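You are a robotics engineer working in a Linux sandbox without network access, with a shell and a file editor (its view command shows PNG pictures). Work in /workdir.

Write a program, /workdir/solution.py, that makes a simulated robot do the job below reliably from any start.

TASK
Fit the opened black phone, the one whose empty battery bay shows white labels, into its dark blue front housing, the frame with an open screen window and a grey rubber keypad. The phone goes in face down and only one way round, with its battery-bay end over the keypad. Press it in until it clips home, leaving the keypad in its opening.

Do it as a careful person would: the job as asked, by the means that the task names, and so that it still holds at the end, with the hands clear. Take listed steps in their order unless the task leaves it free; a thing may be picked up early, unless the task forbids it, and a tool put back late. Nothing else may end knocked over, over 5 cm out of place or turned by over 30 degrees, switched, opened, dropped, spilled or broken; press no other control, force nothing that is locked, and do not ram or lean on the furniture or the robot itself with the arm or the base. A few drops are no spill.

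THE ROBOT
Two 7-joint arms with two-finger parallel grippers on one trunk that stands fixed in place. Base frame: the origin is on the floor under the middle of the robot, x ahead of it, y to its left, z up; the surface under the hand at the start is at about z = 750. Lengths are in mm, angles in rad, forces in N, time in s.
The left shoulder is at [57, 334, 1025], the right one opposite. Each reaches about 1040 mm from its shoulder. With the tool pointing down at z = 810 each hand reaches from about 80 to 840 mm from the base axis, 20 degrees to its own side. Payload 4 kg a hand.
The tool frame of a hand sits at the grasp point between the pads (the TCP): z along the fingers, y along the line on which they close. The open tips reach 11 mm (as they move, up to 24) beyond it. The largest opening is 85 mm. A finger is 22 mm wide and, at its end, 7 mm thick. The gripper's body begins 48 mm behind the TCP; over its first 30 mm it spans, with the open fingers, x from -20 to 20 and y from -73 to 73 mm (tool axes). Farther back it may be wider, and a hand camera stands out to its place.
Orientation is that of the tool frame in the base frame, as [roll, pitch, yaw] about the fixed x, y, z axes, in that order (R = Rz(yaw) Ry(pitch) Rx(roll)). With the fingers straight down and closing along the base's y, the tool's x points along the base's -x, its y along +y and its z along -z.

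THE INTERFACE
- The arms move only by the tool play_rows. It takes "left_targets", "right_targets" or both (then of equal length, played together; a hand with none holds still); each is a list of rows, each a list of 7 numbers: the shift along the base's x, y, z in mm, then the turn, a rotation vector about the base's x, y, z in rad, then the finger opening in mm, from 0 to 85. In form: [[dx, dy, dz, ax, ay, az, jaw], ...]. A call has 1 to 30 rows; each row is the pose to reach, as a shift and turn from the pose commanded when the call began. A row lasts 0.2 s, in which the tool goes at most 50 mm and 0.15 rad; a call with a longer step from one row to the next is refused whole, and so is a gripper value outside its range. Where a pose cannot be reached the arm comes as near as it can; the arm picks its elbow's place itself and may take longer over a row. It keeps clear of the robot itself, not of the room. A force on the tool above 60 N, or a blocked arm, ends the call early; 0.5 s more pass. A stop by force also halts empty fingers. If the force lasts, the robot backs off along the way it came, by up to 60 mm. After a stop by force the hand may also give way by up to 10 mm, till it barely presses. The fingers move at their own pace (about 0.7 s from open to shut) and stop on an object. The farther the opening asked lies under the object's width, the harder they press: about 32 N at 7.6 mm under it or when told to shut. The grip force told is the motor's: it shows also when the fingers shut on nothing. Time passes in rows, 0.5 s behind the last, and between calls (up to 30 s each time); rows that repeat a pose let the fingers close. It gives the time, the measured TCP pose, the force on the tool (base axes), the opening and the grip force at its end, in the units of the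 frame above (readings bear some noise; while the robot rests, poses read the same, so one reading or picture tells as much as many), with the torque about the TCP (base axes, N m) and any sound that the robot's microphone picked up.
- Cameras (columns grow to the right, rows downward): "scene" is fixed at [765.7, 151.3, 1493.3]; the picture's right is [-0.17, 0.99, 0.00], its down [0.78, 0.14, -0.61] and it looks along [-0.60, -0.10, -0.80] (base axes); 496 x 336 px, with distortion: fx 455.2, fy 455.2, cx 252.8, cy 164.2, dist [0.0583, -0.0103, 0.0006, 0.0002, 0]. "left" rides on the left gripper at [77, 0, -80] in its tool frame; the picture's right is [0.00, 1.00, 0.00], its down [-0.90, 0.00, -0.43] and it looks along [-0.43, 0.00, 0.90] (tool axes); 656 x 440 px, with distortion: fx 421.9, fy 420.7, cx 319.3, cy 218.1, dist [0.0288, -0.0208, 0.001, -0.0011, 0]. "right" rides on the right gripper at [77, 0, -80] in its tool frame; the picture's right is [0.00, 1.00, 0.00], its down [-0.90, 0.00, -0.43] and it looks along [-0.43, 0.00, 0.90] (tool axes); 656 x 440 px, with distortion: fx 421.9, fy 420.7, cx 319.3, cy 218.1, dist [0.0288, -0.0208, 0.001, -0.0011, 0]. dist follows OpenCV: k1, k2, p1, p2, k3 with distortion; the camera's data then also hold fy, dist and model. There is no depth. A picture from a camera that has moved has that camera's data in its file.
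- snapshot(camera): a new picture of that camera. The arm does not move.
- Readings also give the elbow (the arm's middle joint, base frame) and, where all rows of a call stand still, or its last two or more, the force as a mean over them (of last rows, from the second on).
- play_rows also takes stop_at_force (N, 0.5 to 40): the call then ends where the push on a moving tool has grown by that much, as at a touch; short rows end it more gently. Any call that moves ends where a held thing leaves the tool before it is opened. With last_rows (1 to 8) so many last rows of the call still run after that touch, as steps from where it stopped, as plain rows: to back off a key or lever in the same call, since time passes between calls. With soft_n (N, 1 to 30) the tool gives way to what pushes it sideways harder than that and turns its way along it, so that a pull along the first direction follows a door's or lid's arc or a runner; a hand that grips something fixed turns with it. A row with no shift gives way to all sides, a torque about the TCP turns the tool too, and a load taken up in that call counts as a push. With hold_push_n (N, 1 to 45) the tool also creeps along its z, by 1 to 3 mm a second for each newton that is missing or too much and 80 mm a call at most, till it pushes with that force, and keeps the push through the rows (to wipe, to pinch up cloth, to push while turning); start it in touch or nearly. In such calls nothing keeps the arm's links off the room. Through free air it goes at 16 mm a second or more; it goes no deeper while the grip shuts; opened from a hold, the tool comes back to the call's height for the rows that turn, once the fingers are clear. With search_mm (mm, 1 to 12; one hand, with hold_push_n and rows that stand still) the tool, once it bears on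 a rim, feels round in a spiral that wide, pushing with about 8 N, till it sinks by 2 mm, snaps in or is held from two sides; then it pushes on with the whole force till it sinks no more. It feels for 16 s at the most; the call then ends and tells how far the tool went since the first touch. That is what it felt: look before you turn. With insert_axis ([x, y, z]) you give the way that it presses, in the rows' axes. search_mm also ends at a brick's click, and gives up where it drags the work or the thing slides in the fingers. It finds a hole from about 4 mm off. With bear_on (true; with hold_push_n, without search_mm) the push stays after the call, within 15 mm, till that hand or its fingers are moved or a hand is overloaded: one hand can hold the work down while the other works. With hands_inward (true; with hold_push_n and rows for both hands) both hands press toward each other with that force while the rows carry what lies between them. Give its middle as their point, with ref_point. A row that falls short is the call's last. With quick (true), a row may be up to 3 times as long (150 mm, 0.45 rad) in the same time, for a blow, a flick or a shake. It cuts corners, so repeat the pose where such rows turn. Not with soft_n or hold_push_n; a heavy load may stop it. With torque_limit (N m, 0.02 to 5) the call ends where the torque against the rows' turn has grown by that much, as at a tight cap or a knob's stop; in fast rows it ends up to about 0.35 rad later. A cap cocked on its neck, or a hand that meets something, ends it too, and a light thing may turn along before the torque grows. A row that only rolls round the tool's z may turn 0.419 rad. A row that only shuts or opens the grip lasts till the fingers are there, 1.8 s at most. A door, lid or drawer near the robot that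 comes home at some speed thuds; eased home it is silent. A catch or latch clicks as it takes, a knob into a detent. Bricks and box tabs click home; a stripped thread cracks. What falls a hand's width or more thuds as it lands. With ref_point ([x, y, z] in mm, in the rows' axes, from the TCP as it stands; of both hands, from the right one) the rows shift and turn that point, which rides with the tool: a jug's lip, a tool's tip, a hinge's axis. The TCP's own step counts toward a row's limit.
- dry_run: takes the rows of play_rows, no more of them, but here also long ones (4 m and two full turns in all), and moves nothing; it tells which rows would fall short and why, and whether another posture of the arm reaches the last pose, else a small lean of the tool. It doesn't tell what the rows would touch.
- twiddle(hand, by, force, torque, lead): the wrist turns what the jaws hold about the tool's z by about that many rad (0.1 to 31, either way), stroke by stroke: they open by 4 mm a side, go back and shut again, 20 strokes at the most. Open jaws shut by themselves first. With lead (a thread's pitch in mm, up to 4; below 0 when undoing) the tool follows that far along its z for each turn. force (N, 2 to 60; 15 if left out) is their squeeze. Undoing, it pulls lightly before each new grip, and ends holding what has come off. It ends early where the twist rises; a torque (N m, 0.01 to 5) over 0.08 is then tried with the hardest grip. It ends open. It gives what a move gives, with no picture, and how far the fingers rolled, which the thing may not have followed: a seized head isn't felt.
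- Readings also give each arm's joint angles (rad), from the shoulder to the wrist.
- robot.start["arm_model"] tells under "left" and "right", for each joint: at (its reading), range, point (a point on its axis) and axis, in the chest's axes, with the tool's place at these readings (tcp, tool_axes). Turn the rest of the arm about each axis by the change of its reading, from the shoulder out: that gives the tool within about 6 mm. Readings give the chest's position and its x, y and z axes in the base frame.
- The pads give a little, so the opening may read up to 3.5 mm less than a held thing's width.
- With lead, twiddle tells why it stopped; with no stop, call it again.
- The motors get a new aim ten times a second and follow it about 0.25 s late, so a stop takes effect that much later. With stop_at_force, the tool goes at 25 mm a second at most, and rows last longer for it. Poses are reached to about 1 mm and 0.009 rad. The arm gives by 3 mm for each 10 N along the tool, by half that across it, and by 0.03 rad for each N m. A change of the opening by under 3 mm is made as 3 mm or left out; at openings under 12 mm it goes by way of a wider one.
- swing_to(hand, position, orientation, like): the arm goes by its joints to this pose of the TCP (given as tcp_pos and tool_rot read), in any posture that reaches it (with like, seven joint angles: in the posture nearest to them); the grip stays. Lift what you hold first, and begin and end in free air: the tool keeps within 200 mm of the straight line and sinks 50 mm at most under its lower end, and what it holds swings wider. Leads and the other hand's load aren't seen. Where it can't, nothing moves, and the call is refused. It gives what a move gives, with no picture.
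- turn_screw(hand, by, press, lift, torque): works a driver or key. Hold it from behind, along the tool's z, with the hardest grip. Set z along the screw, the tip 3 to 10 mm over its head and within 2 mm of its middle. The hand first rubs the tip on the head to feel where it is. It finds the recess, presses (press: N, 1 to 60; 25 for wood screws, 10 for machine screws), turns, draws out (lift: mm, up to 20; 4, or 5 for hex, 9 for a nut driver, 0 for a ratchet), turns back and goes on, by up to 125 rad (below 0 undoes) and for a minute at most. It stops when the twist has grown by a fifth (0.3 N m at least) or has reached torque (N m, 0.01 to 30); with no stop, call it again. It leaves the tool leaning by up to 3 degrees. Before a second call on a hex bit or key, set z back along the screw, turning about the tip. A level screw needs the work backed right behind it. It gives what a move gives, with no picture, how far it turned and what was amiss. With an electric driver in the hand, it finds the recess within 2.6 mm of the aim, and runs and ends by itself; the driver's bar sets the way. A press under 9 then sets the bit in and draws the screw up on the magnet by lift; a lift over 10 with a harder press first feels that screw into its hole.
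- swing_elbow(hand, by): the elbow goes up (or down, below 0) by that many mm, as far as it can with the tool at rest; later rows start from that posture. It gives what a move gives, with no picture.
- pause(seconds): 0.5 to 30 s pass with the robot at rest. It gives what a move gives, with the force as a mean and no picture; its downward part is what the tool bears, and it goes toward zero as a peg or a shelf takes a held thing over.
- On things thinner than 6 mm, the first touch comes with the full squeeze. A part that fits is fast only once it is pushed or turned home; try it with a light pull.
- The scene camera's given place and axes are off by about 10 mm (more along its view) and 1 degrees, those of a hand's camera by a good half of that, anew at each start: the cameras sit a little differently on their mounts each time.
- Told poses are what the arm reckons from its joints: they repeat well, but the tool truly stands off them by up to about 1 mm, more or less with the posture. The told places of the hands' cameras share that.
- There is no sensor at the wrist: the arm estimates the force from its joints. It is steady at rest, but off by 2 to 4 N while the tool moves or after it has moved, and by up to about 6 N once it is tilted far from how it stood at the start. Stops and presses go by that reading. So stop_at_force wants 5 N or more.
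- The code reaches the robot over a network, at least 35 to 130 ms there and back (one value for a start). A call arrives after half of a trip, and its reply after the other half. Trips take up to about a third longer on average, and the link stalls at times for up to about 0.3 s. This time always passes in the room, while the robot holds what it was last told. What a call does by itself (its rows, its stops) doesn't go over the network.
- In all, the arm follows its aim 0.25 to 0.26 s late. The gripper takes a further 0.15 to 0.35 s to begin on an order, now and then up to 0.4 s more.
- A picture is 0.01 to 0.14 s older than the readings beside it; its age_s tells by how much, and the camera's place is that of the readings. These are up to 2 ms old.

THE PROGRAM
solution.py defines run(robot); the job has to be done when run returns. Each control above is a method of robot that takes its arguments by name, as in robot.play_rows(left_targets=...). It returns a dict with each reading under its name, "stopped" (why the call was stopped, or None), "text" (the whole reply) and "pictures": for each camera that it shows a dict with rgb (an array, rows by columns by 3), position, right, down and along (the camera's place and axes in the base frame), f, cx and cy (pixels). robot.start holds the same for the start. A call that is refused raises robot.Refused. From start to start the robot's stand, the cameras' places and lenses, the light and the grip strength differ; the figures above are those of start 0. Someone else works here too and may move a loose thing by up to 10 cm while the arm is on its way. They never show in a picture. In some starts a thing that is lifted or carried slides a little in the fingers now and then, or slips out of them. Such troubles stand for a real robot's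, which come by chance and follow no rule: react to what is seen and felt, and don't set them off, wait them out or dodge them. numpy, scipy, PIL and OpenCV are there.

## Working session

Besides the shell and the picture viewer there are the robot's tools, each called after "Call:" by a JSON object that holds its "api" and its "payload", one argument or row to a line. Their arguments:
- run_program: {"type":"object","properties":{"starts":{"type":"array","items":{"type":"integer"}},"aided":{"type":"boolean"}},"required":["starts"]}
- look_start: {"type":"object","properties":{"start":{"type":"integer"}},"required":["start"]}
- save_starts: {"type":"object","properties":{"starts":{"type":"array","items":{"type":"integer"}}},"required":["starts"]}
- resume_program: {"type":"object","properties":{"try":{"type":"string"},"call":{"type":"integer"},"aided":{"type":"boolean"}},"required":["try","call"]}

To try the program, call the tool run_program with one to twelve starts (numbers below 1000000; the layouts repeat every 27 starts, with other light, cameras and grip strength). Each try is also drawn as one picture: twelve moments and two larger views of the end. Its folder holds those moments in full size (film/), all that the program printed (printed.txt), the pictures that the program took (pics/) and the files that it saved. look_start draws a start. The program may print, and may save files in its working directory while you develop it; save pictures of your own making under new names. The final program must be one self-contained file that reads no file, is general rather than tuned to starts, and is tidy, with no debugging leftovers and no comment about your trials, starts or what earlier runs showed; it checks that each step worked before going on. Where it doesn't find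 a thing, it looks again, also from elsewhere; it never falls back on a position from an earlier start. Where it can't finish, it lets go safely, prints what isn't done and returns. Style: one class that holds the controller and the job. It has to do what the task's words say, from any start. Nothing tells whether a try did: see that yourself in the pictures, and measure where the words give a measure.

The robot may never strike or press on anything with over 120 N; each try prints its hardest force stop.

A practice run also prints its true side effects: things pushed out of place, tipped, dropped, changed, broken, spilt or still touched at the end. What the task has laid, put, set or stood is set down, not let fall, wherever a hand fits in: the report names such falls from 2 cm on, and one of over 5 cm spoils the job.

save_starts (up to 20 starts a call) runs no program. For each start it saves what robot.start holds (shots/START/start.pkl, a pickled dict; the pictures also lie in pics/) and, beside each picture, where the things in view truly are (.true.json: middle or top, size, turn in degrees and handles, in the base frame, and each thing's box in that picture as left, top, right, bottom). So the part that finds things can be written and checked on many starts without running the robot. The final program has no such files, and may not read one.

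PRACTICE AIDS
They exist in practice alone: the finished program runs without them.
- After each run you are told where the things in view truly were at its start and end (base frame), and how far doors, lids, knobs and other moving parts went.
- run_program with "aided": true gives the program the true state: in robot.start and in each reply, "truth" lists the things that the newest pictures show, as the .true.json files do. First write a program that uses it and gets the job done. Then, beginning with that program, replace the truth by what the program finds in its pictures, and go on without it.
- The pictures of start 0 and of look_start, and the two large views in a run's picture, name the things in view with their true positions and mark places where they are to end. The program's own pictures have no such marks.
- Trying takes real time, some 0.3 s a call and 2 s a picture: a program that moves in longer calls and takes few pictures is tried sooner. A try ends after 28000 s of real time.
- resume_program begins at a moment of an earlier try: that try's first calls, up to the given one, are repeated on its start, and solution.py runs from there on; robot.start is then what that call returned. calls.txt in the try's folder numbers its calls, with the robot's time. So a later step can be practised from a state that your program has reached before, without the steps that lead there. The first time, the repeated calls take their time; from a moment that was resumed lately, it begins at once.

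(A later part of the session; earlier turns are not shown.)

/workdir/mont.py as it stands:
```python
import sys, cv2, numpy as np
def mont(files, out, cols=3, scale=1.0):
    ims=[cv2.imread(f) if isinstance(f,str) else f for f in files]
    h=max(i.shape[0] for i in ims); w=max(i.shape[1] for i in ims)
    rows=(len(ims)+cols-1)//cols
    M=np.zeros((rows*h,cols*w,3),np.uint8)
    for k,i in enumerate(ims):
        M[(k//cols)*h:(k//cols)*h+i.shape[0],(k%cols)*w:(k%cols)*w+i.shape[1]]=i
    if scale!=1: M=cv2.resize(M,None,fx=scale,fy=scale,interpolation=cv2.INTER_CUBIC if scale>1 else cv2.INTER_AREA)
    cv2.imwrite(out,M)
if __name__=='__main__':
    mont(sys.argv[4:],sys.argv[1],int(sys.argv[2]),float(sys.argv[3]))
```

View /workdir/tmp/m.png

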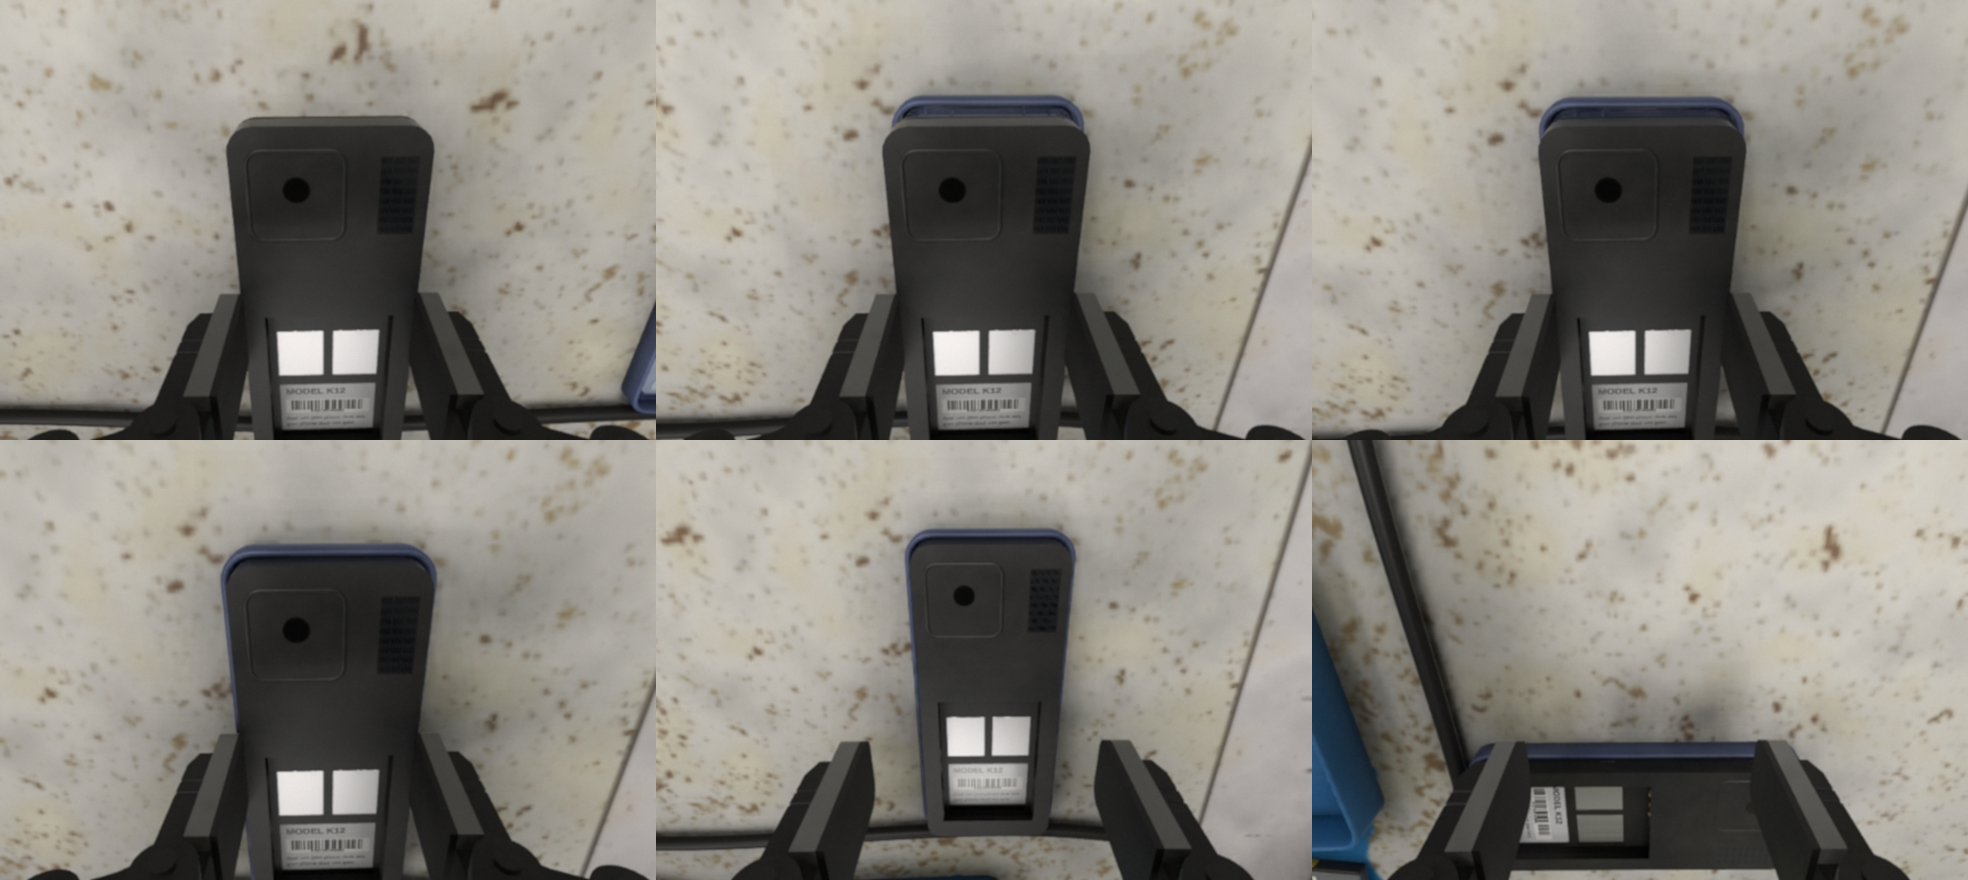

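```bash
cd /workdir; python3 -c "
import pickle,numpy as np
from scipy.spatial.transform import Rotation as Rot
np.set_printoptions(precision=3,suppress=True,linewidth=200)
for s in range(0,27,2):
    st=pickle.load(open(f'shots/{s}/start.pkl','rb'))
    p=st['pictures']['right']; R=Rot.from_euler('xyz',st['right_tool_rot']).as_matrix()
    print(s,R.T@(p['position']-st['right_tcp_pos']),R.T@p['along'],R.T@p['right'],p['f'],p['fy'],p['cx'],p['cy'],p['dist'], st['right_joint angles'][6])
"; python3 mont.py tmp/m.png 5 0.6 shots/{1,2,3,4,5,7,8,9,10,11,12,13,14,15,16,17,18,19,20,21}/pics/000_right.png
```

```text
0 [ 76.5    -0.063 -78.4  ] [-0.431 -0.001  0.902] [-0.001  1.     0.   ] 421.9 420.7 319.3 218.1 [ 0.029 -0.021  0.001 -0.001  0.   ] 2.456
2 [ 76.7     0.463 -78.7  ] [-0.431 -0.     0.902] [-0.001  1.    -0.   ] 421.9 420.7 319.3 218.1 [ 0.029 -0.021  0.001 -0.001  0.   ] 2.478
4 [ 76.644   0.381 -78.453] [-0.43  -0.002  0.903] [-0.001  1.     0.002] 421.9 420.7 319.3 218.1 [ 0.029 -0.021  0.001 -0.001  0.   ] 2.328
6 [ 77.3     0.171 -78.7  ] [-0.43   0.     0.903] [-0.002  1.    -0.001] 421.9 420.7 319.3 218.1 [ 0.029 -0.021  0.001 -0.001  0.   ] 2.391
8 [ 76.842  -0.52  -78.655] [-0.431 -0.001  0.902] [0.    1.    0.001] 421.9 420.7 319.3 218.1 [ 0.029 -0.021  0.001 -0.001  0.   ] 2.464
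10 [ 77.1    -0.615 -78.6  ] [-0.432  0.001  0.902] [-0.001  1.    -0.002] 421.9 420.7 319.3 218.1 [ 0.029 -0.021  0.001 -0.001  0.   ] 2.381
12 [ 76.4     0.199 -78.3  ] [-0.43   0.001  0.903] [-0.001  1.    -0.001] 421.9 420.7 319.3 218.1 [ 0.029 -0.021  0.001 -0.001  0.   ] 2.412
14 [ 76.644   0.047 -78.353] [-0.43  -0.     0.903] [0.    1.    0.001] 421.9 420.7 319.3 218.1 [ 0.029 -0.021  0.001 -0.001  0.   ] 2.543
16 [ 76.6    0.18 -78.5 ] [-0.429 -0.002  0.903] [0.001 1.    0.003] 421.9 420.7 319.3 218.1 [ 0.029 -0.021  0.001 -0.001  0.   ] 2.463
18 [ 76.443  -0.077 -78.453] [-0.431 -0.     0.902] [0.001 1.    0.001] 421.9 420.7 319.3 218.1 [ 0.029 -0.021  0.001 -0.001  0.   ] 2.471
20 [ 76.6     0.337 -78.8  ] [-0.431  0.001  0.902] [-0.     1.    -0.001] 421.9 420.7 319.3 218.1 [ 0.029 -0.021  0.001 -0.001  0.   ] 2.433
22 [ 76.9     0.163 -78.5  ] [-0.43  -0.001  0.903] [0.    1.    0.001] 421.9 420.7 319.3 218.1 [ 0.029 -0.021  0.001 -0.001  0.   ] 2.534
24 [ 76.9    -0.392 -78.5  ] [-0.429  0.     0.903] [0.001 1.    0.   ] 421.9 420.7 319.3 218.1 [ 0.029 -0.021  0.001 -0.001  0.   ] 2.48
26 [ 77.243   0.492 -78.454] [-0.431 -0.     0.902] [-0.  1.  0.] 421.9 420.7 319.3 218.1 [ 0.029 -0.021  0.001 -0.001  0.   ] 2.461
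```

View /workdir/tmp/m.png

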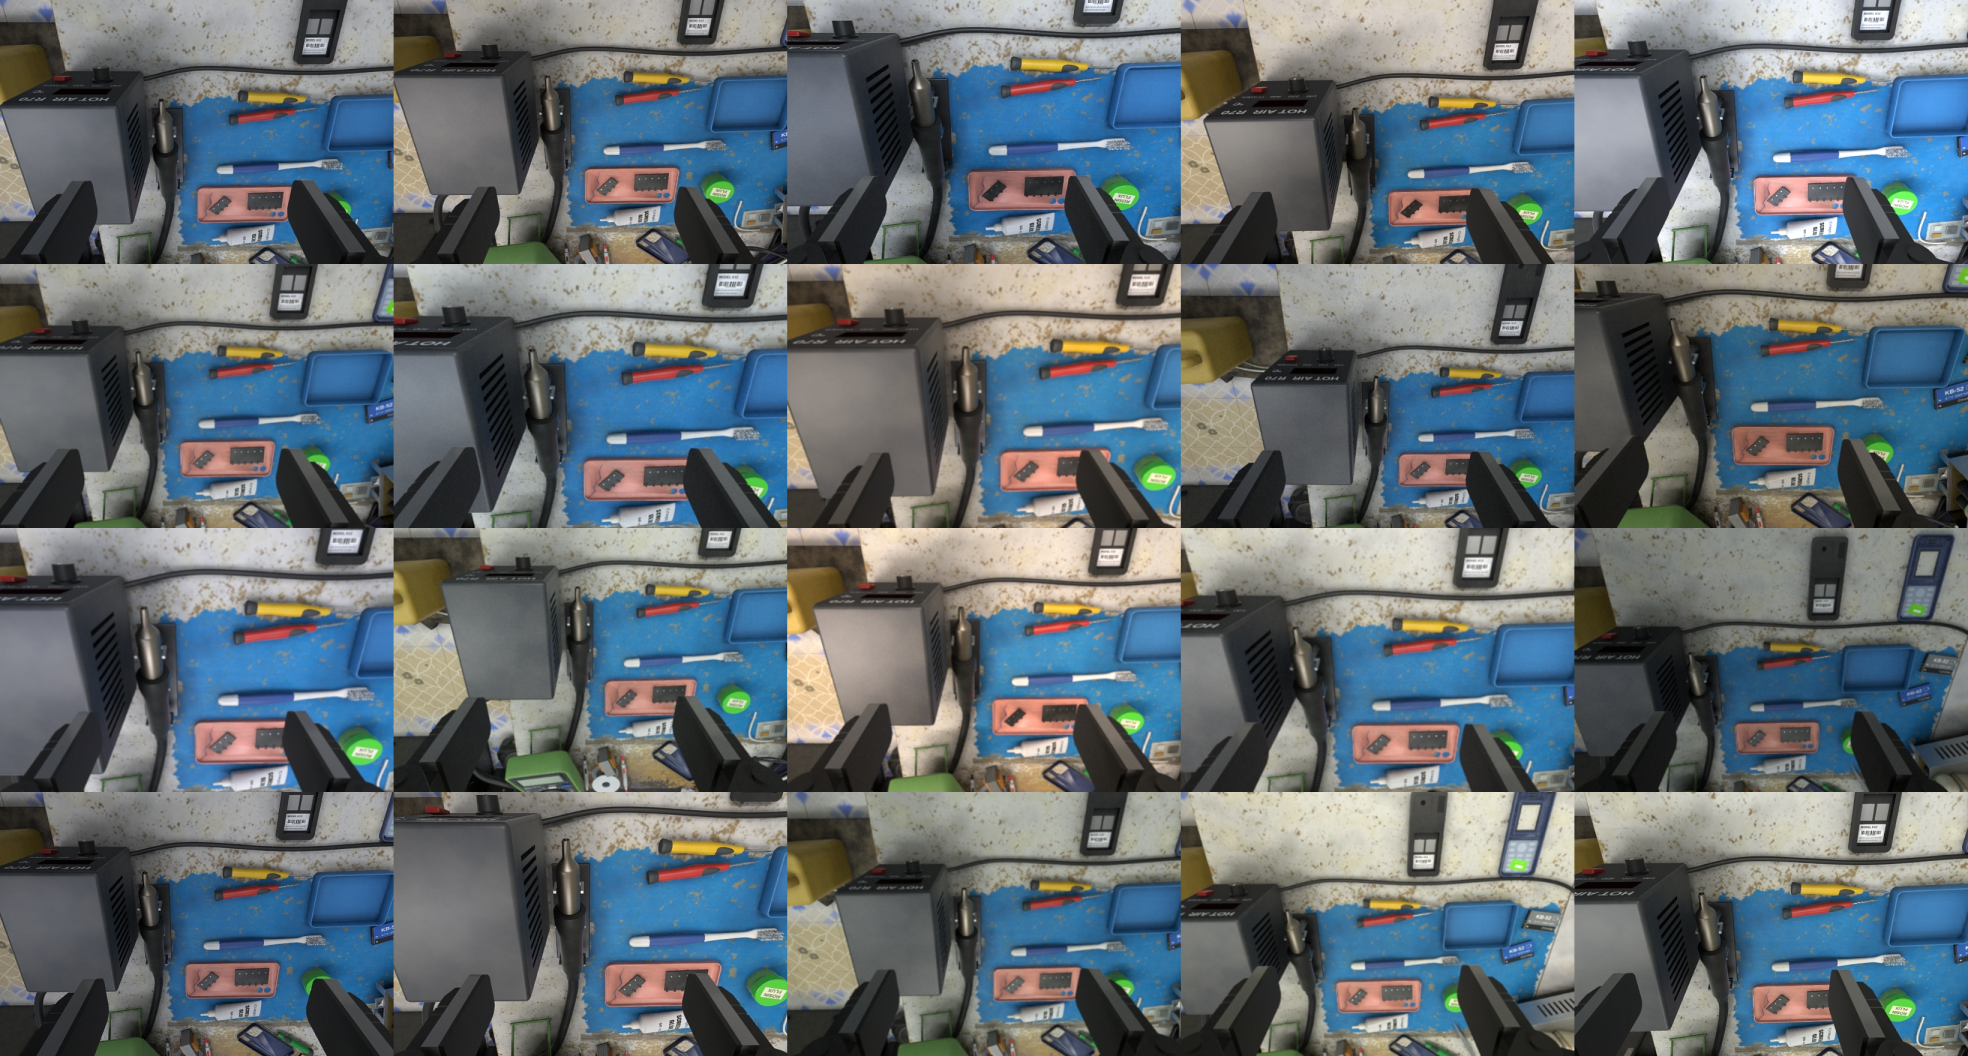

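```bash
cd /workdir; cat > base.py <<'E'
import numpy as np, pickle, math
from scipy.spatial.transform import Rotation as Rot
def down(yaw=0.0, tilt=0.0, roll=0.0):
    return Rot.from_euler('z',yaw)*Rot.from_euler('y',tilt)*Rot.from_euler('x',roll)*Rot.from_euler('xyz',[np.pi,0,np.pi])
NAMES={'phone front housing':'H','rubber keypad':'K','opened keypad phone':'P'}
class A:
    def __init__(s,robot,hand):
        s.r=robot; s.h=hand; s.last=robot.start; s.jaw=85; s.sync(); s.log=[]; s.T={}
    def sync(s):
        s.p=np.array(s.last[s.h+'_tcp_pos'],float); s.R=Rot.from_euler('xyz',s.last[s.h+'_tool_rot'])
    def go(s,p=None,R=None,jaw=None,step=40,hold=0,quiet=True,**kw):
        p=s.p if p is None else np.array(p,float); R=s.R if R is None else R
        if jaw is not None: s.jaw=jaw
        d=p-s.p; w=(R*s.R.inv()).as_rotvec()
        n=max(1,math.ceil(np.linalg.norm(d)/step),math.ceil(np.linalg.norm(w)/0.13))
        rows=[list(d*k/n)+list(w*k/n)+[s.jaw] for k in range(1,n+1)]
        rows+=[rows[-1]]*hold
        s.last=L=s.r.play_rows(**{s.h+'_targets':[[float(v) for v in r] for r in rows]},**kw)
        s.p=p; s.R=R
        if L['stopped']: s.sync()
        heard=[l for l in L['text'].split('\n') if l.startswith('heard')]
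        if not quiet or L['stopped'] or heard: print('go',np.round(p,1),'->',L[s.h+'_tcp_pos'],L[s.h+'_tool_rot'],'F',L[s.h+'_contact_force'],'w',L[s.h+'_grip_width'],L[s.h+'_grip_force'],(L['stopped'] or '')[:70],heard,L.get('heard'))
        return L
    def snap(s,tag,cam=None):
        r=s.r.snapshot(camera=cam or s.h)
        ch=[]
        for th in r.get('truth') or []:
            if th['name'] in NAMES:
                k=NAMES[th['name']]; v=(th['centre'],th['yaw'],th['tilt'])
                if s.T.get(k)!=v: ch.append((k,v))
                s.T[k]=v
        if ch: print(tag,'t=%.1f'%s.last['time'],ch)
        s.log.append(dict(tag=tag,pic=r['pictures'][cam or s.h],read={k:v for k,v in s.last.items() if k not in('pictures','truth')},truth=dict(s.T),cmd=(s.p.copy(),s.R.as_rotvec())))
        return r
    def save(s):
        pickle.dump(s.log,open('log.pkl','wb'))
    def at(s,k,dx=0,dy=0,z=800,yaw=0,tilt=0):
        c,a,_=s.T[k]; a=np.radians(a-90)
        return [c[0]+dx*np.cos(a)-dy*np.sin(a),c[1]+dx*np.sin(a)+dy*np.cos(a),z],down(a+yaw,tilt)
E
cat base.py > solution.py; cat >> solution.py <<'E'
def run(robot):
    l=A(robot,'left'); l.go([430,430,1050])
    a=A(robot,'right')
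    a.go([a.p[0]-30,a.p[1]+20,1020],down())
    a.go([370,20,1020],down()); a.snap('survey')
    if 'P' not in a.T or 'H' not in a.T: a.snap('scene','scene')
    m=(np.array(a.T['P'][0])+a.T['H'][0])/2
    a.go([m[0]-50,m[1],900],down()); a.snap('c0')
    a.go([m[0]-60,m[1]-30,850],down(0.6)); a.snap('c1')
    a.go([m[0]-60,m[1]+30,850],down(-0.6)); a.snap('c2')
    a.go([m[0]-10,m[1],850],down(0,0.45)); a.snap('c3')
    a.go([m[0]-90,m[1],850],down(0,-0.3)); a.snap('c4')
    a.go(*a.at('H',0,0,850)); a.snap('H850')
    a.go(*a.at('H',0,0,810)); a.snap('H810')
    a.go(*a.at('P',0,0,850)); a.snap('P850')
    a.go(*a.at('P',0,0,810)); a.snap('P810')
    a.go(*a.at('P',0,0,795),jaw=62,hold=2); a.snap('P795')
    a.go(*a.at('P',0,0,777.7),step=10); a.snap('P778')
    a.go(jaw=37,hold=5); a.snap('grip')
    L=a.go(a.p+[0,0,20],step=10); a.snap('lift')
    if not L['stopped']:
        L=a.go(*a.at('H',0,-65,798),step=20); a.snap('beside')
    if not L['stopped']:
        L=a.go(*a.at('H',0,0,798),step=20); a.snap('over')
    if not L['stopped']:
        L=a.go(*a.at('H',0,0,788),step=10); a.snap('hover')
    if not L['stopped']:
        L=a.go(a.p-[0,0,12],step=2,stop_at_force=6,quiet=False); a.snap('touch')
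        L=a.go(a.p-[0,0,10],step=2,quiet=False); a.snap('push')
        L=a.go(a.p+[0,0,10],step=5,quiet=False)
    a.go(jaw=62,hold=3)
    a.go([a.p[0],a.p[1],810]); a.snap('after')
    a.save()
E
```

```text
(no output)
```

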